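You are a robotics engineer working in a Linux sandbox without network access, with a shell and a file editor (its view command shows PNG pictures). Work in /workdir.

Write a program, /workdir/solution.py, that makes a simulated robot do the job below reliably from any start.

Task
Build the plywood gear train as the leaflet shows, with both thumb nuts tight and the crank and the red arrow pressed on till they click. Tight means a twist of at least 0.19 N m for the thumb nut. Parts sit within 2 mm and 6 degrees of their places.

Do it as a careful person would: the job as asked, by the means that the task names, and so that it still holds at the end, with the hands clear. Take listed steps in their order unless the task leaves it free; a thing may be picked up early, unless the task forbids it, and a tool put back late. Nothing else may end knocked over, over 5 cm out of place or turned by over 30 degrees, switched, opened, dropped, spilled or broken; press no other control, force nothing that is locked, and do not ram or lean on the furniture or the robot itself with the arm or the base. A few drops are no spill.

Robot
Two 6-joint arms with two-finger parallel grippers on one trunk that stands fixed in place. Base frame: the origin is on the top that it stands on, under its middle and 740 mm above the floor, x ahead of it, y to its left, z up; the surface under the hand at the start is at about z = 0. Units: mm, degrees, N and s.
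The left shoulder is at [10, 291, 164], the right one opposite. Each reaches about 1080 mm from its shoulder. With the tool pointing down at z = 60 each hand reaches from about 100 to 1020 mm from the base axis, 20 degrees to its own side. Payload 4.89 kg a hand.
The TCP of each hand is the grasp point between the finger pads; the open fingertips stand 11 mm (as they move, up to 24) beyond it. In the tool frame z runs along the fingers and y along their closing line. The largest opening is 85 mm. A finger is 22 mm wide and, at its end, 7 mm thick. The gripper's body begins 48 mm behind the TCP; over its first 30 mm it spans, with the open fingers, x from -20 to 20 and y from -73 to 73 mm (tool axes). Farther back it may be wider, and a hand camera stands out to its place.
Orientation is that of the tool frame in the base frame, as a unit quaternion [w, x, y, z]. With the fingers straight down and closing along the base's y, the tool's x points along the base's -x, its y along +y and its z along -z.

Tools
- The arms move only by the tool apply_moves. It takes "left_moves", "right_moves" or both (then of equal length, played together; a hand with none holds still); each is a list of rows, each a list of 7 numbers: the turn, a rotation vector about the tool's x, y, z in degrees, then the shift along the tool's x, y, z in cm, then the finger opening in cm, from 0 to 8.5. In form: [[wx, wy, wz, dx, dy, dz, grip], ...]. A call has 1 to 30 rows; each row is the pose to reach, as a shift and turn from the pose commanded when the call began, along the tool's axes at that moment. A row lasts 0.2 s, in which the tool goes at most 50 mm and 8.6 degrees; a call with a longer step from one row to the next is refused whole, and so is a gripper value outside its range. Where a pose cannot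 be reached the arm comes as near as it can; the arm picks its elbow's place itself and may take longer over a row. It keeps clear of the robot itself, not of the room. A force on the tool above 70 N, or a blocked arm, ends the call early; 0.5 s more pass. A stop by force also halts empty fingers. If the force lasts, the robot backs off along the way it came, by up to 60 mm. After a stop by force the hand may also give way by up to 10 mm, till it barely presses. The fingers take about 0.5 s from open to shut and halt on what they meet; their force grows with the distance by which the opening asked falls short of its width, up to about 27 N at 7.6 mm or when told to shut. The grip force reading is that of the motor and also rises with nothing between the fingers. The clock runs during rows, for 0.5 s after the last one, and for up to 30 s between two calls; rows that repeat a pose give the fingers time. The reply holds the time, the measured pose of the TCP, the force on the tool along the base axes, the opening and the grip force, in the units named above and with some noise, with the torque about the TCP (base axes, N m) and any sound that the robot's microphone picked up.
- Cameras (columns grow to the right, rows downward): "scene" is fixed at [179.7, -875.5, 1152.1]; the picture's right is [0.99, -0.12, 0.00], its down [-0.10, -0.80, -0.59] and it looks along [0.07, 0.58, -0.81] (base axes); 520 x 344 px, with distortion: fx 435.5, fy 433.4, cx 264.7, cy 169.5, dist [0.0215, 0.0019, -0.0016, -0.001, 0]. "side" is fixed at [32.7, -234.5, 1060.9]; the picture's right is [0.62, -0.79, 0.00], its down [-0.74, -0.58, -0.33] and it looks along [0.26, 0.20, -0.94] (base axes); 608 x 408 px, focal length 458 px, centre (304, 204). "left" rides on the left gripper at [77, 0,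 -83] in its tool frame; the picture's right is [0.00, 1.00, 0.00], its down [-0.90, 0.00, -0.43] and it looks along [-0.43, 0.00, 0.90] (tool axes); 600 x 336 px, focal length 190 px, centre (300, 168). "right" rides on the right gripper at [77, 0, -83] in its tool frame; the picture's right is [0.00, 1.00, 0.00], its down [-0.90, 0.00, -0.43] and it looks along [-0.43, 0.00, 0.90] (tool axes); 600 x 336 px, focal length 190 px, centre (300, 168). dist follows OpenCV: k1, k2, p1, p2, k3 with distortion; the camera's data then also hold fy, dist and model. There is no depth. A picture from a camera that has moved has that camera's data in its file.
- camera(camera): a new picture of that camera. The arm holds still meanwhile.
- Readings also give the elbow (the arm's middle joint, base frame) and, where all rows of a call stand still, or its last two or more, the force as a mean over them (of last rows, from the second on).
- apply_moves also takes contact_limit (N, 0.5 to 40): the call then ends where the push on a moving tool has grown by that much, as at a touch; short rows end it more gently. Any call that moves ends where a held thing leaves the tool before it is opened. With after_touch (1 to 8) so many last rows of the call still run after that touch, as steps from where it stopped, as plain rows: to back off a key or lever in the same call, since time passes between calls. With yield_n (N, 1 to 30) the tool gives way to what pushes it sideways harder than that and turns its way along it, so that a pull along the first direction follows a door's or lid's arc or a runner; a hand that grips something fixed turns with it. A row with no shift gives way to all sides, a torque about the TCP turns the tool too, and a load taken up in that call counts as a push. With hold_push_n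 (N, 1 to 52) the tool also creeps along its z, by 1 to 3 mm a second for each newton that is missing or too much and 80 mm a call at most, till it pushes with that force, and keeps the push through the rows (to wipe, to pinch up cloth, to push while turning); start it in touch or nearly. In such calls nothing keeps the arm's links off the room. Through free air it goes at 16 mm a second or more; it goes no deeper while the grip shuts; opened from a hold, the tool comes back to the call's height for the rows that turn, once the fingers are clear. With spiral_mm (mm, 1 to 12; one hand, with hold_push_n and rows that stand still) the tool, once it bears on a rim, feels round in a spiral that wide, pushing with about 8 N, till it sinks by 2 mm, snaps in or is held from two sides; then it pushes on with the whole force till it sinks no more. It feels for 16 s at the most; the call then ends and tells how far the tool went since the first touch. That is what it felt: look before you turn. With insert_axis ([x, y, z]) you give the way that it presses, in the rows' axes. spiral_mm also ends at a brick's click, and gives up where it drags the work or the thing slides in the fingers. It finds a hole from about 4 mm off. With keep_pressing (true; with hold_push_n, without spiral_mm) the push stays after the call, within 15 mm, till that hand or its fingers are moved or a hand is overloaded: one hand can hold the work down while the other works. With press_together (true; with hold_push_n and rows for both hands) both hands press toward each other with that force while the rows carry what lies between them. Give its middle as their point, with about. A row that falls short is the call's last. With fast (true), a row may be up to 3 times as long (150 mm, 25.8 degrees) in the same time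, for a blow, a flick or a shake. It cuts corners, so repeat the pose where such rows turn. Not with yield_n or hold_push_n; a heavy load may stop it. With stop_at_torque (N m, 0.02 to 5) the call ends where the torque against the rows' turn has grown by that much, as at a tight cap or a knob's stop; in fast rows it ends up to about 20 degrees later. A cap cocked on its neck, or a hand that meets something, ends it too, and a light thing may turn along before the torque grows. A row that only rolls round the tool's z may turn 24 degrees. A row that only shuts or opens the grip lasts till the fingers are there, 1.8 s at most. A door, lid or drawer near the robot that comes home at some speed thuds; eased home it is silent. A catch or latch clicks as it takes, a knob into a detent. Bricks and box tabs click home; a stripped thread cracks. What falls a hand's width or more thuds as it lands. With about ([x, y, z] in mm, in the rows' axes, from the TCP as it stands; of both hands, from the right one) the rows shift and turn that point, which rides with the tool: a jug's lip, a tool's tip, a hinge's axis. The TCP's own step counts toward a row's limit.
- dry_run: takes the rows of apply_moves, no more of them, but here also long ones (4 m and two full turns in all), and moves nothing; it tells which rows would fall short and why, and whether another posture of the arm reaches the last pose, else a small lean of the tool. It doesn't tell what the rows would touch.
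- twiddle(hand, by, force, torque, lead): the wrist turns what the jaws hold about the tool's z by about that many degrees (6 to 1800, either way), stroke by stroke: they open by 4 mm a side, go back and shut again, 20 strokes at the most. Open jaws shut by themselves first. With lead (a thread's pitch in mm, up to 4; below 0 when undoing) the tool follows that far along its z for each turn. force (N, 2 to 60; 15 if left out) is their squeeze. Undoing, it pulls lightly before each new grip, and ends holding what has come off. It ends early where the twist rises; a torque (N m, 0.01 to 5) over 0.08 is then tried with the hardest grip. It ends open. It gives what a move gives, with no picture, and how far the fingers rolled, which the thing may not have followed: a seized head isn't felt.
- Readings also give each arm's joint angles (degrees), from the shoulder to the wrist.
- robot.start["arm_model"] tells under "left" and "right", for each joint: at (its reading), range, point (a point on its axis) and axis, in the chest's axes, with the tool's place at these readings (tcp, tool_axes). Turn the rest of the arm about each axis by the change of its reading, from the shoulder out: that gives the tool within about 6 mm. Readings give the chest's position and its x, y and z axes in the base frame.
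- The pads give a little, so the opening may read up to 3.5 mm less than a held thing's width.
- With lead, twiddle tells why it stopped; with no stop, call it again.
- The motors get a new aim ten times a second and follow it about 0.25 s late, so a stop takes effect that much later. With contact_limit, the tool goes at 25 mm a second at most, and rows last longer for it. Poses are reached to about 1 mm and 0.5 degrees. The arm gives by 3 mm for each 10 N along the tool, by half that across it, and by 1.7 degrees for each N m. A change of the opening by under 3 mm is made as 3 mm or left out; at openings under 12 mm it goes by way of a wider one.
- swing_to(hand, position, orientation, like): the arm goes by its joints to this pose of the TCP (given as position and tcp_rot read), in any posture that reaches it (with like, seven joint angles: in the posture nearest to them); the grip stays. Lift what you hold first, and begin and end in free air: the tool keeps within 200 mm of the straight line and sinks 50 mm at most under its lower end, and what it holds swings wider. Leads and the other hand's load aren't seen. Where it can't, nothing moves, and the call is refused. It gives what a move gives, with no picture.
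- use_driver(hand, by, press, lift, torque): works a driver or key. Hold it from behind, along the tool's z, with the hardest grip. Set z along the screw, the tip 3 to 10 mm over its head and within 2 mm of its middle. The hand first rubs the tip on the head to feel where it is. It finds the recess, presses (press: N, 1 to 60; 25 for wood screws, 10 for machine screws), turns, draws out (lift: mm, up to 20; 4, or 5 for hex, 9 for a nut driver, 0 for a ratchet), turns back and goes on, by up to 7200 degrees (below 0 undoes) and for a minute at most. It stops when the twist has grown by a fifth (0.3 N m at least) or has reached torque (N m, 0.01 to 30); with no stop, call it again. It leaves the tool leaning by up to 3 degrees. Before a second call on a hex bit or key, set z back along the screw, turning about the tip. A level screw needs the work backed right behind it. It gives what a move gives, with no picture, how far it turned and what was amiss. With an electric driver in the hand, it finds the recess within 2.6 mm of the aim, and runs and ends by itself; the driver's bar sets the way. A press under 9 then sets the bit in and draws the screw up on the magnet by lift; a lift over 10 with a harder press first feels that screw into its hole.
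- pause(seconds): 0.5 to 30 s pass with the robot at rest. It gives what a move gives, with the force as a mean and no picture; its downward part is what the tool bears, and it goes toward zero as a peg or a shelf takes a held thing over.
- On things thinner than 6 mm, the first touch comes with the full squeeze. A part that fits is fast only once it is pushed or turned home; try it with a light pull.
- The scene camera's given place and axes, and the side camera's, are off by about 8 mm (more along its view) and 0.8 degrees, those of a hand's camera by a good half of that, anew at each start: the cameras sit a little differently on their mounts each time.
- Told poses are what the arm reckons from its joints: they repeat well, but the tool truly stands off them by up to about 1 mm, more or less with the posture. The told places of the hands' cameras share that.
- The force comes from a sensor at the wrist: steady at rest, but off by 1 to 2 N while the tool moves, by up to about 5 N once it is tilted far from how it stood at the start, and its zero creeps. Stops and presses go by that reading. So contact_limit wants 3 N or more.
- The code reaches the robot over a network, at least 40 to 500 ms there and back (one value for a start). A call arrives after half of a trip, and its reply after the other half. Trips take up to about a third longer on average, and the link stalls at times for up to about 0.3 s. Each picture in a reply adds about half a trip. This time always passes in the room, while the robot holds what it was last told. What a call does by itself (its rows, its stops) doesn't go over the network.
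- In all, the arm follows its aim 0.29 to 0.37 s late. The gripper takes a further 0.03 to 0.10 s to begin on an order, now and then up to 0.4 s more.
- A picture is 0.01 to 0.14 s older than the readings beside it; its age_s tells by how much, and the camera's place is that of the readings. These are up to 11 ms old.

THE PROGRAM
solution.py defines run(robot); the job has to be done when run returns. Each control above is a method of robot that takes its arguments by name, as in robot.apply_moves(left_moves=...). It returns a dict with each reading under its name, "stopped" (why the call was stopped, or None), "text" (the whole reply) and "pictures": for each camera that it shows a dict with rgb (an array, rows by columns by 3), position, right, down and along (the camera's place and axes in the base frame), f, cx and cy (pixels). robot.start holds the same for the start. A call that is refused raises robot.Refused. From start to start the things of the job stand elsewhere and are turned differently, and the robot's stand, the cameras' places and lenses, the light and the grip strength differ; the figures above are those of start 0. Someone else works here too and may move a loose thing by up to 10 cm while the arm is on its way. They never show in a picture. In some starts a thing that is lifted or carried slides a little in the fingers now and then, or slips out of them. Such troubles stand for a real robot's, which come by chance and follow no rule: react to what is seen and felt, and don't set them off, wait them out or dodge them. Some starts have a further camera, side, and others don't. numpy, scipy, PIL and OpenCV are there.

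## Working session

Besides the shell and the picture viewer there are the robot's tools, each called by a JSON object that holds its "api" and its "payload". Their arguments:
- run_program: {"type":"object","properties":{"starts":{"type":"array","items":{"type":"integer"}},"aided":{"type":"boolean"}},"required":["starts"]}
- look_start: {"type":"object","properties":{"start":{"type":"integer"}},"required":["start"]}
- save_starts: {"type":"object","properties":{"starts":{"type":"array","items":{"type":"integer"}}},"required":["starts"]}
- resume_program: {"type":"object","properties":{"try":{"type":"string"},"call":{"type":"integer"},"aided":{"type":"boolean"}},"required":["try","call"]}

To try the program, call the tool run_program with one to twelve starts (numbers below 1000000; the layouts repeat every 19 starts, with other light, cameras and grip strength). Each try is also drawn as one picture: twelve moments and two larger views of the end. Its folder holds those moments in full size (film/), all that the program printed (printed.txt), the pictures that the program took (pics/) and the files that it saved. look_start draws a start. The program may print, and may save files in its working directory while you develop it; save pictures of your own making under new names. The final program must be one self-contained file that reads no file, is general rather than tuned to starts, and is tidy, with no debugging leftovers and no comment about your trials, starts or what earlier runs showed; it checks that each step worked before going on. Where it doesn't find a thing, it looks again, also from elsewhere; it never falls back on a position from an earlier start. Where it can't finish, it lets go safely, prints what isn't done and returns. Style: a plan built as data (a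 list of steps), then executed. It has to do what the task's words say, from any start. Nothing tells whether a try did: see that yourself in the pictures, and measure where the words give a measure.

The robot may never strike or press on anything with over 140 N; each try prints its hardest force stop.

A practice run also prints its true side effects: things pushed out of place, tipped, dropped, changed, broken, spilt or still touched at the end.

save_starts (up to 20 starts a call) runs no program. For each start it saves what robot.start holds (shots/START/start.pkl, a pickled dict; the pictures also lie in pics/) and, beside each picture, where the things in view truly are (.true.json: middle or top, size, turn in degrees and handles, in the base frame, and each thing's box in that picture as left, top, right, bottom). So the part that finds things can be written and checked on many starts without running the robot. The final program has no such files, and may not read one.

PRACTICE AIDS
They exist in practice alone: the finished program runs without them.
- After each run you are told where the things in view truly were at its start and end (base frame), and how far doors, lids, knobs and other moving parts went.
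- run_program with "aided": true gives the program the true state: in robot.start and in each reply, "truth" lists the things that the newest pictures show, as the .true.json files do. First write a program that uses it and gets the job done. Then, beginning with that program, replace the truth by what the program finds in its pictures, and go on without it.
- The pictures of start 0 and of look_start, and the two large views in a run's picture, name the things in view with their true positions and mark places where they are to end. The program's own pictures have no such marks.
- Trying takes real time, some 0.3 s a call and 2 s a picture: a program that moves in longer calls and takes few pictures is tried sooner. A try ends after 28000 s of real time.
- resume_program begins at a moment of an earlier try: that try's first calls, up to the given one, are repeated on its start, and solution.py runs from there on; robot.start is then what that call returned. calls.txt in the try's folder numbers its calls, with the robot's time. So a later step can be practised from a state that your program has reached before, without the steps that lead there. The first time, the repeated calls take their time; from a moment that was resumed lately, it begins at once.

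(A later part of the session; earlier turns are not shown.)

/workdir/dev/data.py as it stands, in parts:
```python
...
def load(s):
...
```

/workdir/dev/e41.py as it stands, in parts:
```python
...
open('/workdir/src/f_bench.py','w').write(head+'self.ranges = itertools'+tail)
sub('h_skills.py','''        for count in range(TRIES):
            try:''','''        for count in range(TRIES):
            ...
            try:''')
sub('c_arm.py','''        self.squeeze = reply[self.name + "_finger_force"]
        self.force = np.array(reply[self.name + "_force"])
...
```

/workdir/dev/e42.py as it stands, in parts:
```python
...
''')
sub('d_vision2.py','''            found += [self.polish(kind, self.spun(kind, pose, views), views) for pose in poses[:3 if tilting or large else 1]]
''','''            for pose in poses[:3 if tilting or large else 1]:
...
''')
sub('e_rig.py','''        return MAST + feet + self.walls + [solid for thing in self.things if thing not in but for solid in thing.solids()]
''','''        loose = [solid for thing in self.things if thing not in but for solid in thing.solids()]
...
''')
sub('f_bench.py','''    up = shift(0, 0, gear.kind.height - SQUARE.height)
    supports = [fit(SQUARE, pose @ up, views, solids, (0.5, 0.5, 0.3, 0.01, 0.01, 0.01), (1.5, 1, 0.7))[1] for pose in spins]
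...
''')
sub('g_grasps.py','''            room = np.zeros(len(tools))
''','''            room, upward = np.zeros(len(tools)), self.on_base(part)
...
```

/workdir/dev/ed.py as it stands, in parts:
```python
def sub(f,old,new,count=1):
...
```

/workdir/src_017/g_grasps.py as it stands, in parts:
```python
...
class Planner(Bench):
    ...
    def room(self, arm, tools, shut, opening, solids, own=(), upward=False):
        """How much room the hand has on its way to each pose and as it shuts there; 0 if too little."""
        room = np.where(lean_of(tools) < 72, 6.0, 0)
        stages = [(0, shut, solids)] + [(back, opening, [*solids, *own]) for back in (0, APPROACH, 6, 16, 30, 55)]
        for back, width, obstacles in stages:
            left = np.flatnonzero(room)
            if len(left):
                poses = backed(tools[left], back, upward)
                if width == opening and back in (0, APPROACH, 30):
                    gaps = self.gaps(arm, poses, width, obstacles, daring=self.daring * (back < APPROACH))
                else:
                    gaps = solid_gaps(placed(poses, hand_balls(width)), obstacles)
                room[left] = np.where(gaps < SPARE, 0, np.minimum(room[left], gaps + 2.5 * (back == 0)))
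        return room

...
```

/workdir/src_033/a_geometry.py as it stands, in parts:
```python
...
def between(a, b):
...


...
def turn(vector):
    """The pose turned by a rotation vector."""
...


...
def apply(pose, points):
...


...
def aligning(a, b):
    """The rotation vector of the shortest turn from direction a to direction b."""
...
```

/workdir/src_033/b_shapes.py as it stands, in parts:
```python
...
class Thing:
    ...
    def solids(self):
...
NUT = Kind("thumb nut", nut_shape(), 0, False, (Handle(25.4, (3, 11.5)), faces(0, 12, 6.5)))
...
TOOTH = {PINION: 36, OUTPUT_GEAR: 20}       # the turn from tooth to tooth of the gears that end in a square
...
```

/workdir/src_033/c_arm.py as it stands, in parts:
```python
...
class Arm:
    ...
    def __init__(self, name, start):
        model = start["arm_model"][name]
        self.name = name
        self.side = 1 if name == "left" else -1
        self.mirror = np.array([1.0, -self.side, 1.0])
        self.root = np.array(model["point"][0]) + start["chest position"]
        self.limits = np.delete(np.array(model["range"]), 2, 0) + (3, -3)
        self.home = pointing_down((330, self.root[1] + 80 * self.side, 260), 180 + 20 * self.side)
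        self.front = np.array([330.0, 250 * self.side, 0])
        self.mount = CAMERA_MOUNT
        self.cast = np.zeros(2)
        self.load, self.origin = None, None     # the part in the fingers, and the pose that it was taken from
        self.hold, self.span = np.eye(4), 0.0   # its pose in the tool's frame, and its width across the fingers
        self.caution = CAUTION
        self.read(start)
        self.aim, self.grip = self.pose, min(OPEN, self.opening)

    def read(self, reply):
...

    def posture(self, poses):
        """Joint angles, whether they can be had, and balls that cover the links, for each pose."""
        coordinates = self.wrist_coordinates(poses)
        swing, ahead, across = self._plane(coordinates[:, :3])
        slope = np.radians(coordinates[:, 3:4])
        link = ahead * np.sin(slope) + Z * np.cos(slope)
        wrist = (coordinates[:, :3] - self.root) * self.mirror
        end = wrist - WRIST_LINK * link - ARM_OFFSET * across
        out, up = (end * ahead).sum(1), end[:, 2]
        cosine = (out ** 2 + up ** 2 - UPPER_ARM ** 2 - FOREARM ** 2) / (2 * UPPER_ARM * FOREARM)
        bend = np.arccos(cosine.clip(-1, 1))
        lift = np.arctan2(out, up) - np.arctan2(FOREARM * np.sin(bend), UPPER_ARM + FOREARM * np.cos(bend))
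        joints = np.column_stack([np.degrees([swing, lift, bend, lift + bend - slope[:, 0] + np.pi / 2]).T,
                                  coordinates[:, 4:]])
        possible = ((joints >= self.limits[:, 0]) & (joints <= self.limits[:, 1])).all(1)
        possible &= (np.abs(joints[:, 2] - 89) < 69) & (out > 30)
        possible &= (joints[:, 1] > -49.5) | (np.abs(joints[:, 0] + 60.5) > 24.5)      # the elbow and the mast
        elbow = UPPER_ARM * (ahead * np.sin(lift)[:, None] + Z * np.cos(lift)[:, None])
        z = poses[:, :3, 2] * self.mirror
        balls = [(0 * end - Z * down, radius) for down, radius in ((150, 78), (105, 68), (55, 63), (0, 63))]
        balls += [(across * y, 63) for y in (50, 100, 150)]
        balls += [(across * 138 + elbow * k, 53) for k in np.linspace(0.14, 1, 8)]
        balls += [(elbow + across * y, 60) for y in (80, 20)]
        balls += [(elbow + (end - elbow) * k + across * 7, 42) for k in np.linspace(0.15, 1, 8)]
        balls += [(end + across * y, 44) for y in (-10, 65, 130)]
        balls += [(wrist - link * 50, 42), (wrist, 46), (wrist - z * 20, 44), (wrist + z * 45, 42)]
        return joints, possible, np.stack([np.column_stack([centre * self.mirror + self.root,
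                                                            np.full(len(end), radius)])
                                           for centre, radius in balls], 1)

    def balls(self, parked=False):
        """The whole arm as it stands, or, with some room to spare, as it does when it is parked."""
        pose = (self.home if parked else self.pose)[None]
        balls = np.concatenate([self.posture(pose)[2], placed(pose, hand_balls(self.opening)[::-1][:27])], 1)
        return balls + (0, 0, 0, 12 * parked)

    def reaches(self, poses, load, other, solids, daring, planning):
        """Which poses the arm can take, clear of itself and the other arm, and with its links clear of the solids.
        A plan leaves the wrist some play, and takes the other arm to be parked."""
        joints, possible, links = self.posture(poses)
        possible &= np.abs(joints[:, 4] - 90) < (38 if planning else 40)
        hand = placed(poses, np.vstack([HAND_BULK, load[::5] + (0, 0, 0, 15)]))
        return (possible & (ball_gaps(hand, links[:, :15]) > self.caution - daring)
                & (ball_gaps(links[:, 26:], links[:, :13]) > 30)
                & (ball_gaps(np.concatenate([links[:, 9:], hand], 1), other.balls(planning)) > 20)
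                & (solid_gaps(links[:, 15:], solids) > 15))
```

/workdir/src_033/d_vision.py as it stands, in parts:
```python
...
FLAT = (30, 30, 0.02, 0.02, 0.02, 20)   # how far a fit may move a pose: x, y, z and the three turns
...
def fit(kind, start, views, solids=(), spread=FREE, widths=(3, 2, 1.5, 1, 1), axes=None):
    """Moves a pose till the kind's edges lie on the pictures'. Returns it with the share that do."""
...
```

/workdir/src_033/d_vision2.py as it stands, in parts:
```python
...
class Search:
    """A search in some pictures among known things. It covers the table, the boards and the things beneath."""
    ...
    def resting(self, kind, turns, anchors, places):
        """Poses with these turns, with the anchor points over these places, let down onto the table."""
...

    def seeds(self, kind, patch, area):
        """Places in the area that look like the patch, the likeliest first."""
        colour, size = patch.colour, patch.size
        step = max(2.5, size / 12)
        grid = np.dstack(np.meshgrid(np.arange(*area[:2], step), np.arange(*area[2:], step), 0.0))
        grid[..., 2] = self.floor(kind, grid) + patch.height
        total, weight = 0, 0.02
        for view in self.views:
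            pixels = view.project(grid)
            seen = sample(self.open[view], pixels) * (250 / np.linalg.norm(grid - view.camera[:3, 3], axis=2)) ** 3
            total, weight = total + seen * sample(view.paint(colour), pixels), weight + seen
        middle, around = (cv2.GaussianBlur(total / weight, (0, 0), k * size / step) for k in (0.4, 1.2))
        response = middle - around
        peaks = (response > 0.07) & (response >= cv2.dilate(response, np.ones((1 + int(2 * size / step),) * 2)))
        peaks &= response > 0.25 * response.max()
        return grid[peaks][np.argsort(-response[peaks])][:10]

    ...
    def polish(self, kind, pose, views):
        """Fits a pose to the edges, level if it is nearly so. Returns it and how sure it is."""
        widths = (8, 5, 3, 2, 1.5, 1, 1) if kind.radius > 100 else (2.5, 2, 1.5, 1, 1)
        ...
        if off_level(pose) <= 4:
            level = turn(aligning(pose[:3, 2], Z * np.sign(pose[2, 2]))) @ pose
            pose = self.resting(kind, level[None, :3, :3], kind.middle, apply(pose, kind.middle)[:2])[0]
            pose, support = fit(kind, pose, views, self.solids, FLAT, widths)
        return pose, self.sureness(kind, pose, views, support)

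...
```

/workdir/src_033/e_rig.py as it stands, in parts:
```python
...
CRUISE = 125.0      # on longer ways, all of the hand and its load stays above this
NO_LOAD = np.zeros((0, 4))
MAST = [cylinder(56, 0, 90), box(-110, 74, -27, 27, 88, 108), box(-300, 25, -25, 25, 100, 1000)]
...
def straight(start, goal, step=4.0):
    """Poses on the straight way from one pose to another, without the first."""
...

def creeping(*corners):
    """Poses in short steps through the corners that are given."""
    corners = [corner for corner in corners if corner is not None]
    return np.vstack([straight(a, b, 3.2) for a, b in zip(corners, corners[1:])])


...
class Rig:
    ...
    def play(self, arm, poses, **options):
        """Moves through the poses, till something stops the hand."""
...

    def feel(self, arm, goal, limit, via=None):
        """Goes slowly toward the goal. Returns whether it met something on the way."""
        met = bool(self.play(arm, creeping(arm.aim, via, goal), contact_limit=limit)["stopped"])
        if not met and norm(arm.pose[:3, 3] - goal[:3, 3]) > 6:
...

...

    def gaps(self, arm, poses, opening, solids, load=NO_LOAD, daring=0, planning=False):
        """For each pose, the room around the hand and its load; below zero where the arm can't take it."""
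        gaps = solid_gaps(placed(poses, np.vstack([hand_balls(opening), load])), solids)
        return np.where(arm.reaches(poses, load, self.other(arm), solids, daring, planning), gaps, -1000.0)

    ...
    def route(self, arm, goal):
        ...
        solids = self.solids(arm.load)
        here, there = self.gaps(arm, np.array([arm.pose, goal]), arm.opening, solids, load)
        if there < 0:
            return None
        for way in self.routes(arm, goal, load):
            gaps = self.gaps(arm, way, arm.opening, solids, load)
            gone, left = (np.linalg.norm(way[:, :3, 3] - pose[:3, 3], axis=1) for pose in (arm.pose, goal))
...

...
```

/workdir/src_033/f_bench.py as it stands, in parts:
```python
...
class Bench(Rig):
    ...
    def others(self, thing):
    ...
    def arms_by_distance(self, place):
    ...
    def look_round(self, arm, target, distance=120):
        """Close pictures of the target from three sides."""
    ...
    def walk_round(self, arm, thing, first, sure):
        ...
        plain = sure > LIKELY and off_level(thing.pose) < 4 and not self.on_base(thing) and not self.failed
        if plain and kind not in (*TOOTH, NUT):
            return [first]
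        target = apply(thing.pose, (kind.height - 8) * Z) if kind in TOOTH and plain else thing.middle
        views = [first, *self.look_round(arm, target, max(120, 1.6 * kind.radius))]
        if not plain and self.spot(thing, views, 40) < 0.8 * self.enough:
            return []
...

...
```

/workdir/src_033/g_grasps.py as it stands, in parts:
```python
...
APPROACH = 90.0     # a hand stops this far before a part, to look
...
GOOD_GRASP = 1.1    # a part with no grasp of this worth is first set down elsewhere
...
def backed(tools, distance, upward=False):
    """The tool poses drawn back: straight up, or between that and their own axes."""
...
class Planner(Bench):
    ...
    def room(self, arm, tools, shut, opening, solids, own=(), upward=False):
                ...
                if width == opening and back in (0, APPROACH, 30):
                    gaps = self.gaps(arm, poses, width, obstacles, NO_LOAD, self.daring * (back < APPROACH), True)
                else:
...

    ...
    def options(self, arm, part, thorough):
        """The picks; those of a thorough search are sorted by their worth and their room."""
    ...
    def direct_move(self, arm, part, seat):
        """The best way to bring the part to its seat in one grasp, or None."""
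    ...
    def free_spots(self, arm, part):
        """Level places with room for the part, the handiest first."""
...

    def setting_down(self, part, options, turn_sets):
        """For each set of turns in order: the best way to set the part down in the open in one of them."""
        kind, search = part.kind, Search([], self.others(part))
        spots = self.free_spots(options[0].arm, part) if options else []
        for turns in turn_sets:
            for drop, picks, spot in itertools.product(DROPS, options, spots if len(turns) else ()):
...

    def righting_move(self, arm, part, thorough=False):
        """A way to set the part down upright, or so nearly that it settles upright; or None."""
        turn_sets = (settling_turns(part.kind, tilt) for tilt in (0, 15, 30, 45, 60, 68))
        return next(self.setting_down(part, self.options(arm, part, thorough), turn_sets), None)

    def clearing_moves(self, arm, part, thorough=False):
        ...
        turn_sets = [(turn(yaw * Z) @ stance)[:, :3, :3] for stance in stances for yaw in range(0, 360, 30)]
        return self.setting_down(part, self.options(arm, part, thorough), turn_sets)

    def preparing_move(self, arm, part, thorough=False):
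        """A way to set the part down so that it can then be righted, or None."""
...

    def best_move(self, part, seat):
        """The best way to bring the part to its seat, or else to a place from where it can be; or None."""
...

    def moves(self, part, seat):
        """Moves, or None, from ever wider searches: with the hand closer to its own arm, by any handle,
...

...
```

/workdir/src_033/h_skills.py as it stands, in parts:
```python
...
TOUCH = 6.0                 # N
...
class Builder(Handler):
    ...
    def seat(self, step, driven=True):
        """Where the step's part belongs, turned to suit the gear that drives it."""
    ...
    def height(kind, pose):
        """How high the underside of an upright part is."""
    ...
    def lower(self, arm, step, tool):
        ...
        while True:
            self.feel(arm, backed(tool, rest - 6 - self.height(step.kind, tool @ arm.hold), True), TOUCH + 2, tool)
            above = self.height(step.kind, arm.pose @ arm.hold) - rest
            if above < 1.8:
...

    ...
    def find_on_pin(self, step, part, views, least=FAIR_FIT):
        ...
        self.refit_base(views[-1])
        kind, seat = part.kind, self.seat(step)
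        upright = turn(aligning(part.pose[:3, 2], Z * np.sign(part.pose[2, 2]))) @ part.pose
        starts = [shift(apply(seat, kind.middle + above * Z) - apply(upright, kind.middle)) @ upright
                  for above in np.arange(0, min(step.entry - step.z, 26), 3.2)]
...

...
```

```bash
cd /workdir && for r in 034_start212 034_start213; do echo == $r; grep -n -m1 "force" runs/$r/log.txt | cut -c1-200; n=$(grep -n -m1 "stops so far" runs/$r/log.txt | cut -d: -f1); sed -n "$((n-4)),$((n+3))p" runs/$r/log.txt | cut -c1-420; done; python - <<'E'
import pickle
s=pickle.load(open('/workdir/shots/0/start.pkl','rb'))
print(s['arm_model']['left']['range'])
E
cat dev/spy.py | head -80
```

```text
== 034_start212
69:  #93 176s  l17 contact=8.0 p[311.5  20.8  47.9] F[-0.1 -0.2  0.1] T[ 0.04  0.   -0.01] w19.9 stopped in row 17 (left hand): the force on the tool changed by as much as was asked; the commanded pos
 load 223 sup 0.44 d [-0.  -0.1  0.1] [-0.1  0.  -0.1] output gear c[311.7 -22.   90.6] yaw 88.6 tilt 0.2 ~err[-0.3  0.   0.6] yaw -92 tilt 0
 base sup [0.6, 0.6, 0.6, 0.6, 0.6] d [-0.   -0.29] -0.01 err[ 0.4 -0.3 -0. ] yaw -91 tilt 0
  #224 398s  l10 contact=8.0 p[308.9 -29.8  95.5] F[ 0.7 -1.6 -2. ] T[0.26 0.24 0.2 ] w13.7 stopped in row 5 (left hand): the force on the tool changed by as much as was asked; the commanded pose now lies on the row's line, as far along as the tool got
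   felt True miss [ 0.1 -0.2 24.7] h 58.5
  #225 402s  l3 hold_pu=8 spiral_=4 insert_=[-0.64 -0.    0.77] p[308.6 -29.4  77.8] F[ 0.6 -0.5 -1.4] T[0.18 0.08 0.07] w13.7 the left tool went since the first touch: [-0.1, 0.1, 0.7] | stops so far: 1, the hardest at 70 N | stopped in row 3 (left hand): the force on the tool passed its limit at 70 N (the readings are from after the stop); the commanded pose is now the measured one
  #226 404s  l4 contact=8.0 p[308.7 -29.7  75.2] F[ 1.3 -1.3  0.1] T[0.28 0.13 0.15] w13.7 stops so far: 1, the hardest at 70 N | stopped in row 4 (left hand): the force on the tool changed by as much as was asked; the commanded pose now lies on the row's line, as far along as the tool got
   felt True miss [ 0.1 -0.3  4.5] h 38.3
  #227 405s  l1 contact=6.0 p[308.7 -29.7  75.3] F[ 1.2 -1.7 -0.4] T[0.3  0.11 0.15] w13.7 stops so far: 1, the hardest at 70 N
== 034_start213
69:  #93 184s  l17 contact=8.0 p[325.7 124.4  87.6] F[-0.5 -0.6  0.4] T[ 0.1  -0.07  0.  ] w19.8 stopped in row 5 (left hand): the force on the tool changed by as much as was asked; the commanded pose
  #147 296s  l18 contact=4 p[329.9 209.4 102.4]  w14.1 
   felt False miss [ 0.5  0.1 -0.1] h 52.9
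 load 149 sup 0.38 d [ 0.1 -0.   0. ] [ 0.  -0.1  0.2] drive pinion c[329.6  209.53  86.97] yaw 87.4 tilt 0.2 ~err[-0.4 -0.5 -0. ] yaw 87 tilt 1
 base sup [0.57, 0.38, 0.57, 0.3, 0.32] d [0.04 0.2 ] 0.09 err[-0.5 -0.3 -0. ] yaw -92 tilt 0
  #150 301s  l12 contact=8.0 p[329.1 209.6  71.6] F[-1.1 -0.5  0.3] T[ 0.12 -0.06  0.  ] w14.1 stops so far: 1, the hardest at 70 N | stopped in row 12 (left hand): the force on the tool passed its limit at 70 N (the readings are from after the stop); the commanded pose is now the measured one
   felt True miss [-0.2  0.2  6.2] h 22.0
  #151 302s  l1  p[329.  209.5  71.5] F[-0.3 -0.6  0.7] T[ 0.08 -0.06  0.01] w24.3 stops so far: 1, the hardest at 70 N
 base sup [0.52, 0.33, 0.52, 0.26, 0.29] d [-0.56  0.16] -0.05 err[-1.  -0.2 -0. ] yaw -92 tilt 0
[[-170.0, 170.0], [-95.0, 112.0], [0.0, 0.0], [2.0, 164.0], [-66.0, 273.0], [-170.0, 170.0], [-175.0, 175.0]]
# ---- development harness: logs calls, views and beliefs; can resume at a step
import sys,pickle,time,traceback,base64,zlib
np.set_printoptions(precision=2,suppress=True,linewidth=200)
RESUME=None; LIMIT=3200; AFTER=None
#RESUME#
class Spy:
    def __init__(s,robot):
        s.robot=robot; s.start=robot.start; s.Refused=robot.Refused; s.n=0; s.truth=[]; s.views=[]; s.states={}; s.clock=0; s.last=robot.start
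    def __getattr__(s,name):
        def f(**k):
            s.n+=1
            if s.clock>LIMIT: raise RuntimeError('too long')
            try: r=getattr(s.robot,name)(**k)
            except s.Refused as e: print('  #%d %s REFUSED %s'%(s.n,name,e)); raise
            if r.get('truth') is not None and name=='camera': s.truth=r['truth']
            if 'clock' in r and name!='camera': s.clock=r['clock']
            h='left' if 'left_moves' in k or k.get('hand')=='left' else 'right'
            o={a:b for a,b in k.items() if not a.endswith('_moves')}
            extra=' | '.join(l for l in r.get('text','').split('\n') if l and not l.split(':')[0].replace('left_','').replace('right_','') in('clock','position','tcp_rot','force','wrist_torque','width','finger_force','joint angles','elbow','chest position','chest axes','truth','mean force','head pan, tilt') and 'joints allow' not in l)
            if name not in('camera','pause'):
                if h+'_position' in r: print('  #%d %.0fs %s %s%s %s p%s %s w%.1f %s'%(s.n,s.clock,name.replace('apply_moves',''),h[0],len(k.get(h+'_moves',[])),' '.join('%s=%s'%(a[:7],np.round(b,2) if not isinstance(b,str) else b) for a,b in o.items()),np.array(r[h+'_position']),'F%s T%s'%(np.array(r[h+'_force']),np.array(r[h+'_wrist_torque'])) if extra else '',r[h+'_width'],extra[:520]))
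                else: print('  #%d %s %s'%(s.n,name,extra[:200]))
            elif 'sound' in extra: print('  #%d %s'%(s.n,extra[:200]))
            return r
        return f
ALLKINDS={k.name:k for k in(BASE,LEAFLET,GEAR_BOARD,BRIDGE_BOARD,*KIT)}
NAMES={'base':'gear train base','gear board':'gear parts board','bridge board':'bridge parts board','leaflet':'gear train leaflet'}
def vs_truth(spy,kind,pose):
    T=[t for t in spy.truth if t['name']==NAMES.get(kind.name,kind.name)]
    c=apply(pose,kind.middle); txt='%s c%s yaw %.1f tilt %.1f'%(kind.name,c,yaw_of(pose),tilt_of(pose))
    if T:
        t=min(T,key=lambda t:norm(c-t['centre'])); txt+=' ~err%s yaw %.0f tilt %.0f'%(np.round(c-t['centre'],1),t['yaw'],t['tilt'])
    return txt
def state_of(b):
    return dict(things=[(t.kind.name,t.pose.copy()) for t in b.things],fitted={PLAN.index(s):b.things.index(t) for s,t in b.fitted.items() if t in b.things},left=b.left,
        arms=[dict(mount=a.mount.copy(),cast=a.cast,home=a.home.copy(),pose=a.pose.copy(),opening=a.opening,grip=a.grip,hold=a.hold.copy(),origin=a.origin,span=a.span,load=b.things.index(a.load) if a.load in b.things else None) for a in b.arms])
def restore(b,st):
    b.things=[Thing(ALLKINDS[n],np.array(p)) for n,p in st['things']]; b.base=b.things[0] if b.things else None; b.left=st['left']; b.walls=room_walls(b.left,b.things[1])
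    b.fitted={PLAN[i]:b.things[j] for i,j in st['fitted'].items()}
    for a,d in zip(b.arms,st['arms']):
        a.mount,a.cast,a.home,a.grip,a.hold=d['mount'],d['cast'],d['home'],d['grip'],d['hold']; a.origin=d.get('origin'); a.span=d.get('span',0); a.load=None if d['load'] is None else b.things[d['load']]
def wrap_method(cls,name,before=None,after=None):
    old=getattr(cls,name)
    def new(self,*a,**k):
        ctx=before(self,*a,**k) if before else None
        if ctx=='skip': return
        try: r=old(self,*a,**k)
        except Trouble as e:
            if name in('attempt','survey'): print('TROUBLE #%d %s'%(self.robot.n,e))
            raise
        if after: after(self,r,ctx,*a,**k)
        return r
    setattr(cls,name,new)
def hook():
    def pic(b,v,_,arm):
        v.n=b.robot.n; b.robot.views.append(dict(n=v.n,cam=arm.name,tool=v.tool,state=state_of(b),truth=b.robot.truth,tag=[f.name for f in traceback.extract_stack() if f.name not in('new','pic','picture','<module>','run')][-4:],f=v.f,centre=v.centre))
    wrap_method(Bench,'picture',after=pic)
    def pre_survey(b):
        if RESUME: restore(b,RESUME['state']); return 'skip'
    def surveyed(b,r,_):
        print('wall',b.left,[(a.name,(inverse(CAMERA_MOUNT)@a.mount)[:3,3],turn_of(inverse(CAMERA_MOUNT)@a.mount)) for a in b.arms])
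        b.robot.truth=[t for v in b.robot.views for t in v['truth']]
        for t in b.things: print(' found',vs_truth(b.robot,t.kind,t.pose))
    wrap_method(Bench,'survey',pre_survey,surveyed)
    def pre_step(b,step):
        i=PLAN.index(step)
        if (RESUME and i<RESUME['step'] and not b.tries) or (STOP is not None and i>=STOP): b.done.add(step); return 'skip'
        print('=== step',i,step,'call',b.robot.n,'clock',b.robot.clock); b.robot.states.setdefault(i,dict(step=i,call=b.robot.n,state=state_of(b))); sys.stdout.flush()
    def post_step(b,r,_,step):
        if step not in b.done: return
        t=b.fitted[step]; l=inverse(b.base.pose)@t.pose
        print(' done',r,'local',apply(l,t.kind.middle)-t.kind.middle-(step.x,0,step.z),'spin %.1f'%wrap(yaw_of(l),t.kind.period or 1),vs_truth(b.robot,t.kind,t.pose))
    wrap_method(Builder,'carry_out',pre_step,lambda b,r,c,step:(post_step(b,r,c,step),globals().get('after_step',lambda *a:0)(b,step))); wrap_method(Builder,'attempt')
    wrap_method(Bench,'walk_round',after=lambda b,r,_,arm,t,*a:len(r)!=1 and print(' round',len(r),vs_truth(b.robot,t.kind,t.pose)))
    wrap_method(Bench,'spot',after=lambda b,r,_,t,*a:print(' spot',b.robot.n,'%.2f'%r,vs_truth(b.robot,t.kind,t.pose)))
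    wrap_method(Planner,'choose_move',after=lambda b,r,_,t,*a:print(' move',r.arm.name,'direct' if r.direct else 'interim','lean %.0f/%.0f worth %.2f width %.0f open %.0f daring %d'%(lean_of(t.pose@r.grasp),lean_of(r.goal@r.grasp),r.worth,r.width,r.opening,b.daring),'goal',r.goal[:3,3],'tilt %.0f'%tilt_of(r.goal)))
    def seen(b,r,old,view):
        arm=view.arm; c=arm.load.kind.middle; print(' load',b.robot.n,'sup',np.round(r,2),'d',np.round(apply(arm.hold,c)-apply(old,c),1),np.round(turn_of(arm.hold@inverse(old)),1),vs_truth(b.robot,arm.load.kind,arm.load.pose))
    wrap_method(Handler,'see_load',lambda b,v:[v.arm.hold.copy()],lambda b,r,o,v:seen(b,r,o[0],v))
    wrap_method(Bench,'refit_base',lambda b,*a:[b.base.pose.copy()],lambda b,r,o,*a:print(' base sup',SUP.pop('refit_base',''),'d',(b.base.pose-o[0])[:2,3],'%.2f'%wrap(yaw_of(b.base.pose)-yaw_of(o[0])),vs_truth(b.robot,BASE,b.base.pose).split('~')[-1]))
```

```bash
cd /workdir && cat > /tmp/e1.py <<'E'
exec(open('/workdir/dev/ed.py').read())
# 2. limits
sub('c_arm.py','''        self.limits = np.delete(np.array(model["range"]), 2, 0) + (3, -3)
''','''        self.limits = np.delete(np.array(model["range"]), 2, 0) + (3, -3)
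        self.limits[2], self.limits[4] = (20, 158), (52, 128)   # neither stretched nor folded, the wrist near square
''')
sub('c_arm.py','''    def posture(self, poses):
        """Joint angles, whether they can be had, and balls that cover the links, for each pose."""''','''    def posture(self, poses, play=0.0):
        """Whether the joints allow it, given that much play, and balls that cover the links, for each pose."""''')
sub('c_arm.py','''        possible = ((joints >= self.limits[:, 0]) & (joints <= self.limits[:, 1])).all(1)
        possible &= (np.abs(joints[:, 2] - 89) < 69) & (out > 30)
''','''        possible = ((joints >= self.limits[:, 0] - play) & (joints <= self.limits[:, 1] + play)).all(1) & (out > 30)
''')
sub('c_arm.py','''        return joints, possible, np.stack([np.column_stack([centre * self.mirror + self.root,
                                                            np.full(len(end), radius)])
                                           for centre, radius in balls], 1)''','''        return possible, np.stack([np.column_stack([centre * self.mirror + self.root, np.full(len(end), radius)])
                                   for centre, radius in balls], 1)''')
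sub('c_arm.py','self.posture(pose)[2]','self.posture(pose)[1]')
sub('c_arm.py','''    def reaches(self, poses, load, other, solids, daring, planning):
        """Which poses the arm can take, clear of itself and the other arm, and with its links clear of the solids.
        A plan leaves the wrist some play, and takes the other arm to be parked."""
        joints, possible, links = self.posture(poses)
        possible &= np.abs(joints[:, 4] - 90) < (38 if planning else 40)
''','''    def reaches(self, poses, load, other, solids, daring, moving):
        """Which poses the arm can take, clear of itself and the other arm, and with its links clear of the solids.
        A plan takes the other arm to be parked; a move takes it as it stands, and gives the joints some play."""
        possible, links = self.posture(poses, 1.8 * moving)
''')
sub('c_arm.py','other.balls(planning)','other.balls(not moving)')
sub('e_rig.py','load=NO_LOAD, daring=0, planning=False):','load=NO_LOAD, daring=0, moving=False):')
sub('e_rig.py','solids, daring, planning), gaps','solids, daring, moving), gaps')
sub('e_rig.py','arm.opening, solids, load)\n        if there < 0','arm.opening, solids, load, moving=True)\n        if there < 0')
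sub('e_rig.py','gaps = self.gaps(arm, way, arm.opening, solids, load)','gaps = self.gaps(arm, way, arm.opening, solids, load, moving=True)')
sub('g_grasps.py','self.daring * (back < APPROACH), True)','self.daring * (back < APPROACH))')
# 3. gentler landing
sub('e_rig.py','''def creeping(*corners):''','''def creeping(*corners, step=CREEP):''')
sub('e_rig.py','straight(a, b, 3.2)','straight(a, b, step)')
sub('e_rig.py','''NO_LOAD = np.zeros((0, 4))''','''CREEP = 3.2         # the length of a row near things
NO_LOAD = np.zeros((0, 4))''')
sub('e_rig.py','''    def feel(self, arm, goal, limit, via=None):''','''    def feel(self, arm, goal, limit, via=None, step=CREEP):''')
sub('e_rig.py','creeping(arm.aim, via, goal), contact_limit=limit)','creeping(arm.aim, via, goal, step=step), contact_limit=limit)')
sub('h_skills.py','''            self.feel(arm, backed(tool, rest - 6 - self.height(step.kind, tool @ arm.hold), True), TOUCH + 2, tool)
''','''            beyond = backed(tool, rest - 6 - self.height(step.kind, tool @ arm.hold), True)
            self.feel(arm, beyond, TOUCH + 2, tool, step=2.0)
''')
# 1. planner
sub('d_vision2.py','''            level = turn(aligning(pose[:3, 2], Z * np.sign(pose[2, 2]))) @ pose
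            pose = self.resting(kind, level[None, :3, :3], kind.middle, apply(pose, kind.middle)[:2])[0]
            pose, support = fit(kind, pose, views, self.solids, FLAT, widths)
''','''            pose, support = fit(kind, self.settled(kind, pose), views, self.solids, FLAT, widths)
''')
sub('d_vision2.py','''    def seeds(self, kind, patch, area):''','''    def settled(self, kind, pose):
        """The nearest pose in which the kind rests level."""
        return self.resting(kind, levelled(pose)[None, :3, :3], kind.middle, apply(pose, kind.middle)[:2])[0]

    def seeds(self, kind, patch, area):''')
sub('h_skills.py','''        kind, seat = part.kind, self.seat(step)
        upright = turn(aligning(part.pose[:3, 2], Z * np.sign(part.pose[2, 2]))) @ part.pose
''','''        kind, seat, upright = part.kind, self.seat(step), levelled(part.pose)
''')
sub('g_grasps.py','''    def setting_down(self, part, options, turn_sets):
        """For each set of turns in order: the best way to set the part down in the open in one of them."""
        kind, search = part.kind, Search([], self.others(part))
        spots = self.free_spots(options[0].arm, part) if options else []
''','''    def setting_down(self, part, options, turn_sets, before):
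        """For each set of turns in order: the best way to set the part down in one of them, before that arm."""
        kind, search = part.kind, Search([], self.others(part))
        spots = self.free_spots(before, part) if options else []
''')
sub('g_grasps.py','''    def righting_move(self, arm, part, thorough=False):''','''    def righting_move(self, arm, part, thorough=False, before=None):''')
sub('g_grasps.py','''thorough), turn_sets), None)''','''thorough), turn_sets, before or arm), None)''')
sub('g_grasps.py','''        return self.setting_down(part, self.options(arm, part, thorough), turn_sets)''','''        return self.setting_down(part, self.options(arm, part, thorough), turn_sets, arm)''')
between('g_grasps.py','''    def best_move(self, part, seat):''','''    def moves(self, part, seat):''','''    def prospect(self, part, move, seat):
        """The worth of the best way to the seat once the part has been set down by that move."""
        lying, part.pose = part.pose, Search([], self.others(part)).settled(part.kind, move.goal)
        moves = [self.direct_move(arm, part, seat) for arm in self.arms]
        part.pose = lying
        return max(move.worth if move else -np.inf for move in moves)

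    def best_move(self, part, seat):
        """The best way to bring the part to its seat, or else to a place from where it can be; or None."""
        arm, other = self.arms_by_distance(part.middle)
        direct = self.direct_move(arm, part, seat) or self.direct_move(other, part, seat)
        worth, can_right = direct.worth if direct else -np.inf, False
        if worth > GOOD_GRASP:
            return direct
        for taker, before in ((arm, arm), (other, other), (arm, other)):
            interim = self.righting_move(taker, part, before=before)
            can_right |= interim is not None
            if interim and interim.worth > worth and self.prospect(part, interim, seat) > worth + 0.1:
                return interim
        return direct if direct or can_right else self.preparing_move(arm, part)

''')
# 4. double gear spin
sub('f_bench.py','''        if plain and kind not in (*TOOTH, NUT):
            return [first]
        target = apply(thing.pose, (kind.height - 8) * Z) if kind in TOOTH and plain else thing.middle
        views = [first, *self.look_round(arm, target, max(120, 1.6 * kind.radius))]
''','''        views = [first]
        if not plain or kind in (*TOOTH, NUT):
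            target = apply(thing.pose, (kind.height - 8) * Z) if kind in TOOTH and plain else thing.middle
            views += self.look_round(arm, target, max(120, 1.6 * kind.radius))
''')
E
python /tmp/e1.py; cat dev/ed.py; grep -n "def aligning" -A12 src/a_geometry.py; grep -n "def off_level" -B2 -A6 src/*.py; grep -n "DOUBLE_GEAR\|TOOTH\b" src/b_shapes.py; grep -n "posture(" src/*.py dev/*.py | cut -c1-140; grep -n "^FLAT\|^FREE\|^LYING" src/*.py
```

```text
def sub(f,old,new,count=1):
    p='/workdir/src/'+f if '/' not in f else '/workdir/'+f; s=open(p).read()
    assert s.count(old)>=1,(f,old[:60]); assert count!=1 or s.count(old)==1,(f,'many',old[:60])
    open(p,'w').write(s.replace(old,new))
def between(f,a,b,new):
    p='/workdir/src/'+f; s=open(p).read(); i=s.index(a); j=s.index(b,i) if b else len(s)
    open(p,'w').write(s[:i]+new+s[j:])
113:def aligning(a, b):
114-    """The rotation vector of the shortest turn from direction a to direction b."""
115-    axis = np.cross(a, b)
116-    if norm(axis) < 1e-6:
117-        axis = np.cross(a, X if abs(a[0]) < 0.9 else Y)
118-    return unit(axis) * between(a, b)
119-
120-
121-@dataclass
122-class Solid:
123-    """A box, or a cylinder along z, given by its middle pose and its half sizes."""
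124-    pose: np.ndarray
125-    half: np.ndarray
src/a_geometry.py-106-
src/a_geometry.py-107-
src/a_geometry.py:108:def off_level(pose):
src/a_geometry.py-109-    """The tilt from upright or from upside down."""
src/a_geometry.py-110-    return abs(wrap(tilt_of(pose), 180))
src/a_geometry.py-111-
src/a_geometry.py-112-
src/a_geometry.py-113-def aligning(a, b):
src/a_geometry.py-114-    """The rotation vector of the shortest turn from direction a to direction b."""
377:DOUBLE_GEAR = Kind("double gear", double_gear_shape(), 180, False,
385:TOOTH = {PINION: 36, OUTPUT_GEAR: 20}       # the turn from tooth to tooth of the gears that end in a square
386:GEARS = (PINION, DOUBLE_GEAR, OUTPUT_GEAR)
src/c_arm.py:133:    def posture(self, poses, play=0.0):
src/c_arm.py:164:        balls = np.concatenate([self.posture(pose)[1], placed(pose, hand_balls(self.opening)[::-1][:27])], 1)
src/c_arm.py:170:        possible, links = self.posture(poses, 1.8 * moving)
dev/d1.py:10:    if ok and r!='ok': print(round(g1),round(g2),np.round(arm.posture(goal[None])[0][0]),text[30:130])
dev/e5.py:58:        return np.concatenate([self.posture(pose)[2], placed(pose, hand_balls(self.opening)[::-1][:27])], 1)
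dev/e5.py:61:        balls = np.concatenate([self.posture(pose)[2], placed(pose, hand_balls(self.opening)[::-1][:27])], 1)
dev/k1.py:8:    j,ok,b=a.posture(T[None]); print(s['cam'],(j[0]-np.delete(s['joints'],2)).round(1),ok,np.abs(a.poses_at(a.wrist_coordinates(
dev/k2.py:16:J,ok,L=a.posture(P)
dev/k2.py:18:    co=a.wrist_coordinates(poses); sw,ahead,across=a._plane(co[:,:3]); J=a.posture(poses)[0]; lift=np.radians(J[:,1:2]); sl=np.
dev/k3.py:18:        J,pos,L=a.posture(P); H=placed(P,HAND_BULK); G=np.linalg.norm(H[:,:,None,:3]-L[:,None,:15,:3],axis=3)-H[:,:,None,3]-L[:
dev/k4.py:4:P=np.array([b[1] for b in B]); OP=np.array([b[2] for b in B]); J,pos,L=a.posture(P); H=placed(P,HAND_BULK); G=np.linalg.norm(H[:
dev/k4.py:6:Q=np.array([b[1] for b in OK if b[0]=='foot']); JQ,_,LQ=a.posture(Q); print('ok elbow',np.percentile(JQ[:,2],[0,25,50,75,100]),'
dev/k4.py:9:    if 'joint 6' in t and np.random.rand()<.08: print(kind,a.posture(PP)[0][:,4:].ravel(),t[28:150])
dev/k4.py:11:        j,_,l=a.posture(PP); print(PP[-1,:3,3],j[0],j[1],ball_gaps(placed(PP,HAND_BULK),l[:,:15]),ball_gaps(l[:,26:],l[:,:13]),
dev/t1.py:32:        j,possible,links=arm.posture(goal[None])
dev/u4.py:17:print(arm.pose.round(1),goal.round(2),arm.wrist_coordinates(np.array([arm.pose,goal])).round(),arm.posture(np.array([arm.pose,g
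dev/u4.py:20:    g=b.gaps(arm,way,arm.opening,so); _,pos,links=arm.posture(way); hand=placed(way,HAND_BULK); k=g.argmin()
dev/u6.py:4:print(arm.pose.round(1),goal.round(2),arm.wrist_coordinates(np.array([arm.pose,goal])).round(),arm.posture(np.array([arm.pose,go
dev/u6.py:7:    g=b.gaps(arm,way,arm.opening,so); J,pos,links=arm.posture(way); hand=placed(way,HAND_BULK); k=g.argmin()
dev/u6.py:12:    P=backed(T,z)[None]; J,pos,links=arm.posture(P); hand=placed(P,HAND_BULK)[0]; L=links[0]
dev/u7.py:10:P=np.array([c[0] for c in C]); J,pos,L=arm.posture(P); g=ball_gaps(placed(P,HAND_BULK),L[:,:15])
dev/u9.py:7:    T=part.pose@m.grasp; J,pos,L=arm.posture(T[None]); g=ball_gaps(placed(T[None],HAND_BULK),L[:,:15])
dev/v1.py:16:        J,pos,L=arm.posture(T)
dev/x3.py:4:    poses=pose[None]; j,possible,links=arm.posture(poses); hand=placed(poses,np.vstack([HAND_BULK,load[::5]+(0,0,0,15)]))
dev/x8.py:14:r=Run('034_start218'); b=r.bench(448); arm=b.arms[0]; print(arm.pose,arm.posture(arm.pose[None])[0])
dev/x8.py:18:    if k%6==0: print(k,len(way),i,g[i],g.min(),way[i,:3,3],arm.posture(way[i:i+1])[0])
dev/x_dry.py:22:            P=np.array([backed(far,120),far,T]); _,poss,links=arm.posture(P); g=ball_gaps(placed(P,HAND_BULK),links[:,:15])
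dev/x_dry.py:29:            P=np.array([backed(T,90,True),T]); _,poss,links=arm.posture(P); g=ball_gaps(placed(P,HAND_BULK),links[:,:15]); w
dev/x_dry2.py:11:    P=np.array([c[0] for c in C]); g=ball_gaps(placed(P,HAND_BULK),arm.posture(P)[2][:,:15])
src/d_vision.py:8:FLAT = (30, 30, 0.02, 0.02, 0.02, 20)   # how far a fit may move a pose: x, y, z and the three turns
src/d_vision.py:9:LYING = (30, 30, 1, 20, 20, 20)
src/d_vision.py:10:FREE = (30, 30, 10, 20, 20, 20)
```

```bash
cd /workdir && sed -n 150,387p src/b_shapes.py
```

```text
        points = []
        for solid in self.solids:
            hx, hy, hz = solid.half
            ring = circle(hx, corners=16) if solid.round else [
                (x, y) for x in np.linspace(-hx, hx, 2 + int(hx / 6)) for y in (-hy, hy)]
            levels = np.linspace(-hz, hz, 2 + int(hz / 8))
            points.append(apply(solid.pose, [(x, y, z) for x, y in ring for z in levels]))
        return np.vstack(points)


def ring_shape(colour, radius, height):
    shape = Shape()
    shape.drum(colour, radius, height, circle(3.55, corners=10))
    return shape


def nut_shape():
    """A disc that stands on a collar."""
    shape = Shape()
    shape.wall(12.6, 3.2, 11.3)
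    shape.paint_wall("brass", 12.6, 2.5, 12)
    collar = np.column_stack([circle(7.2, corners=24), np.zeros(24)])
    for (a, b), z in itertools.product(zip(collar, np.roll(collar, -1, 0)), (0, 2.7)):
        shape.line(a + z * Z, b + z * Z, unit(a + b), unit(a + b))
    for z, edge, face in ((0, 3.2, -Z), (12, 11.3, Z)):
        shape.rim(circle(12.6), edge, face, walled=True)
        shape.rim(circle(3.7, corners=10), z, face)
        shape.paint_ring("brass", 3.7, 12.6, z, face)
    shape.solids += [cylinder(12.6, 2.5, 12), cylinder(7.2, 0, 2.5)]
    return shape


def shaft_gear_shape(colour, outline, shoulder):
    shape = Shape(2.5)
    shape.wheel(colour, outline, 0, covered=7.5)
    shape.rim(circle(3.2, corners=10), 0, -Z)
    shape.shaft(shoulder, 6)
    return shape


def square_shape():
    """The end of a shaft, from its shoulder up."""
    shape = Shape(1.2)
    shape.shaft(0, -8)
    return shape


def double_gear_shape():
    shape = Shape(3.0)
    shape.wheel("wood", BIG_WHEEL, 0, covered=17)
    shape.wheel("yellow", SMALL_WHEEL, 9)
    shape.spots["yellow"] = shape.spots["yellow"][shape.spots["yellow"][:, 5] > 0]
    shape.rim(circle(3.1, corners=10), 0, -Z)
    shape.rim(circle(3.1, corners=10), 15)
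    return shape


def pointer_shape(colour, outline):
    """A hub with a square hole and a flat arm that points along -y."""
    shape = Shape()
    shape.drum(colour, 11, 12, oblong(4, 4))
    shape.edges = shape.edges[(shape.edges[:, 2] > 0) | (shape.edges[:, 1] > outline[0][1] + 0.5)]
    for z, face in ((0, -Z), (6, Z)):
        shape.rim(np.array(outline, float), z, face, walled=True, closed=False)
        shape.paint_patch(colour, (-3, 3, 2), (-27, -12, 5), z, face)
    return shape


def arrow_shape():
    shape = pointer_shape("red", [(-4, -10.2), (-4, -20), (-8, -20), (0, -33.2), (8, -20), (4, -20), (4, -10.2)])
    shape.solids += [box(-4, 4, -29, -10, 0, 6), box(-7, 7, -23, -20, 0, 6), box(-1, 1, -33, -29, 0, 6)]
    return shape


def crank_shape():
    shape = pointer_shape("brown", [(-6, -9.2), (-6, -24.6), (-7, -28), (-5, -33), (0, -35),
                                    (5, -33), (7, -28), (6, -24.6), (6, -9.2)])
    shape.wall(6, 6, 21, y=-28)
    shape.rim(circle(6, y=-28, corners=14), 21, walled=True)
    shape.paint_ring("brown", 0, 6, 22, y=-28)
    shape.paint_wall("brown", 6, 6, 22, y=-28)
    shape.solids += [box(-6, 6, -34, -10, 0, 6), cylinder(6, 6, 21.5, y=-28)]
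    return shape


def bridge_shape():
    shape = Shape(3.5)
    bosses = (POSTS[0], AXLES[0], AXLES[3], POSTS[1])
    side = [POSTS[0] * X + 14 * toward(a) for a in np.linspace(180, 308, 9)]
    for x in bosses[1:3]:
        side += [x * X + 14 * toward(a) for a in np.linspace(232, 308, 6)]
    side += [POSTS[1] * X + 14 * toward(a) for a in np.linspace(232, 360, 9)[:-1]]
    outline = np.vstack([side, -np.array(side)])[:, :2]
    for z, face in ((0, -Z), (6, Z)):
        shape.rim(outline, z, face)
        shape.paint_patch("wood", (-120, 120, 17), (-9, 9, 2), z, face)
        for x in AXLES + POSTS:
            shape.rim(circle(7.3 if x in bosses[1:3] else 3.2, x, corners=10), z, face)
    shape.solids += [box(-126, 126, -11, 11, 0, 6)] + [cylinder(14, 0, 6, x) for x in bosses]
    return shape


def base_shape():
    shape = Shape(4.0)
    shape.rim(oblong(133, 45, 8), PLATE_TOP)
    shape.solids.append(box(-133, 133, -45, 45, 0, PLATE_TOP))
    shape.paint_patch("brown", (-126, 126, 12), (-24, 38, 4), PLATE_TOP)
    shape.paint_patch("white", (-78, -46, 5), (-36, -34, 2), PLATE_TOP)
    shape.spacing = 2.5
    shape.rim(np.array([(-85.3, -35), (-71.3, -41.5), (-71.3, -37.5), (-43.8, -37.5),
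                        (-43.8, -32.5), (-71.3, -32.5), (-71.3, -28.5)]), PLATE_TOP)
    for x in AXLES:
        shape.rim(circle(6.95, x, corners=16), WASHER_TOP)
    shape.spacing = 4.0
    for x, top in zip(AXLES + POSTS, AXLE_TOPS + (POST_TOP, POST_TOP)):
        shape.wall(2.9, WASHER_TOP + 2, top - 2, x)
        shape.solids.append(cylinder(3, PLATE_TOP, top, x))
    return shape


def board_shape(hx, hy, cradle=False):
    shape = Shape(8.0)
    shape.rim(oblong(hx, hy, 6), BOARD_TOP)
    shape.paint_patch("grey", (8 - hx, hx - 8, 8), (8 - hy, hy - 8, 6), BOARD_TOP)
    shape.solids.append(box(-hx, hx, -hy, hy, 0, BOARD_TOP))
    if cradle:
        shape.solids += [box(x - 4, x + 4, 45, 79, BOARD_TOP, CRADLE_TOP + 4) for x in (-39, 39)]
    return shape


def leaflet_shape():
    """The sheet leans back along y from its lower edge, on a stand."""
    shape = Shape(10.0)
    lean = shift(0, 0, 5) @ turn([60.2, 0, 0])
    corners = apply(lean, [(-210, 0, 0), (210, 0, 0), (210, 297, 0), (-210, 297, 0)])
    for a, b in zip(corners, np.roll(corners, -1, 0)):
        shape.line(a, b, lean[:3, 2], lean[:3, 2])
    spots = [(x, y, 0) for x in np.linspace(-200, 200, 12) for y in (8, 30, 100)]
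    shape.paint("paper", apply(lean, spots), Z, 400 * 50)
    around = [(x, -10, 0) for x in np.linspace(-200, 200, 12)]
    around += [(x, y, 0) for x in (-250, -235, -220, 220, 235, 250) for y in (5, 15)]
    shape.paint("mat", np.array(around), Z, 400 * 50)
    shape.solids += [box(-210, 210, 0, 297, -4, 0).moved(lean), box(-150, 150, 70, 193, 0, 130)]
    return shape


@dataclass(eq=False)
class Handle:
    """A place to take a thing by: the fingers close on the z axis of its frame."""
    width: float
    zone: tuple                             # the heights at which the pads may bear
    closings: range = range(0, 360, 15)     # the headings along which they may close
    frame: np.ndarray = field(default_factory=lambda: np.eye(4))


def faces(z0, z1, radius, x=0.0, y=0.0):
    """A handle across two flat faces."""
    return Handle(z1 - z0, (-radius, radius), range(90, 360, 180), shift(x, y, (z0 + z1) / 2) @ turn(90 * X))


def ring_handles(radius, height):
    return Handle(2 * radius, (0, height)), faces(0, height, radius - 1)


SMALL_RIM = Handle(33.7, (0, 6), range(18, 360, 36))
BIG_RIM = (Handle(58.2, (0, 6), range(0, 360, 20)), *(faces(0, 6, 4, *23 * toward(a)[:2]) for a in range(0, 360, 45)))


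class Patch:
    """The spots of one colour on a shape, which a search goes by."""

    def __init__(self, colour, spots):
        self.colour, self.points = colour, spots[:, :3]
        self.height = np.average(spots[:, 2], weights=spots[:, 6] * (0.3 + spots[:, 5]).clip(0))
        self.size = 0.55 * math.sqrt(spots[:, 6] @ (0.15 + 0.85 * spots[:, 5]).clip(0))


@dataclass(eq=False)
class Kind:
    """A kind of thing: its shape, its symmetry and where the fingers take it."""
    name: str
    shape: Shape
    period: float = 360.0       # it looks the same after this turn about z; 0 if it is round
    reversible: bool = False    # it is the same upside down
    handles: tuple = ()         # it is fitted by the first; the others serve to get it out of an awkward place
    yaws: tuple = ()            # of a thing that only ever stands upright, from and to
    colours: int = 1            # how many of its colours a search needs, to find it however it lies

    def __post_init__(self):
        self.hull = self.shape.hull()
        self.balls = np.pad(self.hull, ((0, 0), (0, 1)))
        self.height = self.hull[:, 2].max()
        self.middle = (self.hull.min(0) + self.hull.max(0)) / 2
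        self.radius = np.linalg.norm(self.hull - self.middle, axis=1).max()
        spots = self.shape.spots
        self.patches = [Patch(colour, spots[colour]) for colour in PAINTS if colour in spots][:self.colours]
        flips = [np.eye(4), about(self.height / 2 * Z, 180 * X)][:1 + self.reversible]
        spins = np.arange(0, 360, self.period or 15)
        self.twins = np.array([turn(spin * Z) @ flip for flip in flips for spin in spins])


@dataclass(eq=False)
class Thing:
    """A thing on the table."""
    kind: Kind
    pose: np.ndarray

    @property
    def middle(self):
        return apply(self.pose, self.kind.middle)

    def solids(self):
        return [solid.moved(self.pose) for solid in self.kind.shape.solids]


BASE = Kind("base", base_shape(), yaws=(0, 360))
LEAFLET = Kind("leaflet", leaflet_shape(), yaws=(-115, -65))
GEAR_BOARD = Kind("gear board", board_shape(125, 90), 180, yaws=(0, 180))
BRIDGE_BOARD = Kind("bridge board", board_shape(135, 90, cradle=True), 180, yaws=(0, 180))
SHORT_SPACER = Kind("short spacer", ring_shape("green", 10, 9), 0, True, ring_handles(10, 9))
TALL_SPACER = Kind("tall spacer", ring_shape("white", 10, 18), 0, True, ring_handles(10, 18))
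SLEEVE = Kind("pillar sleeve", ring_shape("black", 9, 36), 0, True, ring_handles(9, 36))
NUT = Kind("thumb nut", nut_shape(), 0, False, (Handle(25.4, (3, 11.5)), faces(0, 12, 6.5)))
PINION = Kind("drive pinion", shaft_gear_shape("yellow", SMALL_WHEEL, 58), 180, False,
              (Handle(14, (8, 56)), SMALL_RIM, Handle(8, (59, 68), range(0, 360, 90))))
OUTPUT_GEAR = Kind("output gear", shaft_gear_shape("blue", BIG_WHEEL, 40), 180, False,
                   (Handle(14, (8, 38)), *BIG_RIM, Handle(8, (41, 50), range(0, 360, 90))))
DOUBLE_GEAR = Kind("double gear", double_gear_shape(), 180, False,
                   (Handle(33.7, (9, 15), SMALL_RIM.closings), *BIG_RIM, faces(0, 15, 11)), colours=2)
BRIDGE = Kind("bridge plate", bridge_shape(), 180, True,
              tuple(Handle(22.2, (0, 6), range(90, 360, 180), shift(x, 0, 0)) for x in (0, -20, 20, -38, 38, -88, 88)))
CRANK = Kind("crank", crank_shape(), 360, False,
             (*ring_handles(11, 12), Handle(12, (7, 21), frame=shift(0, -28, 0)), faces(0, 22, 5, y=-28)))
ARROW = Kind("arrow", arrow_shape(), 360, False, (*ring_handles(11, 12), faces(0, 6, 6, y=-23)))
SQUARE = Kind("square", square_shape())
TOOTH = {PINION: 36, OUTPUT_GEAR: 20}       # the turn from tooth to tooth of the gears that end in a square
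GEARS = (PINION, DOUBLE_GEAR, OUTPUT_GEAR)
RATIO = 18 / 10
```

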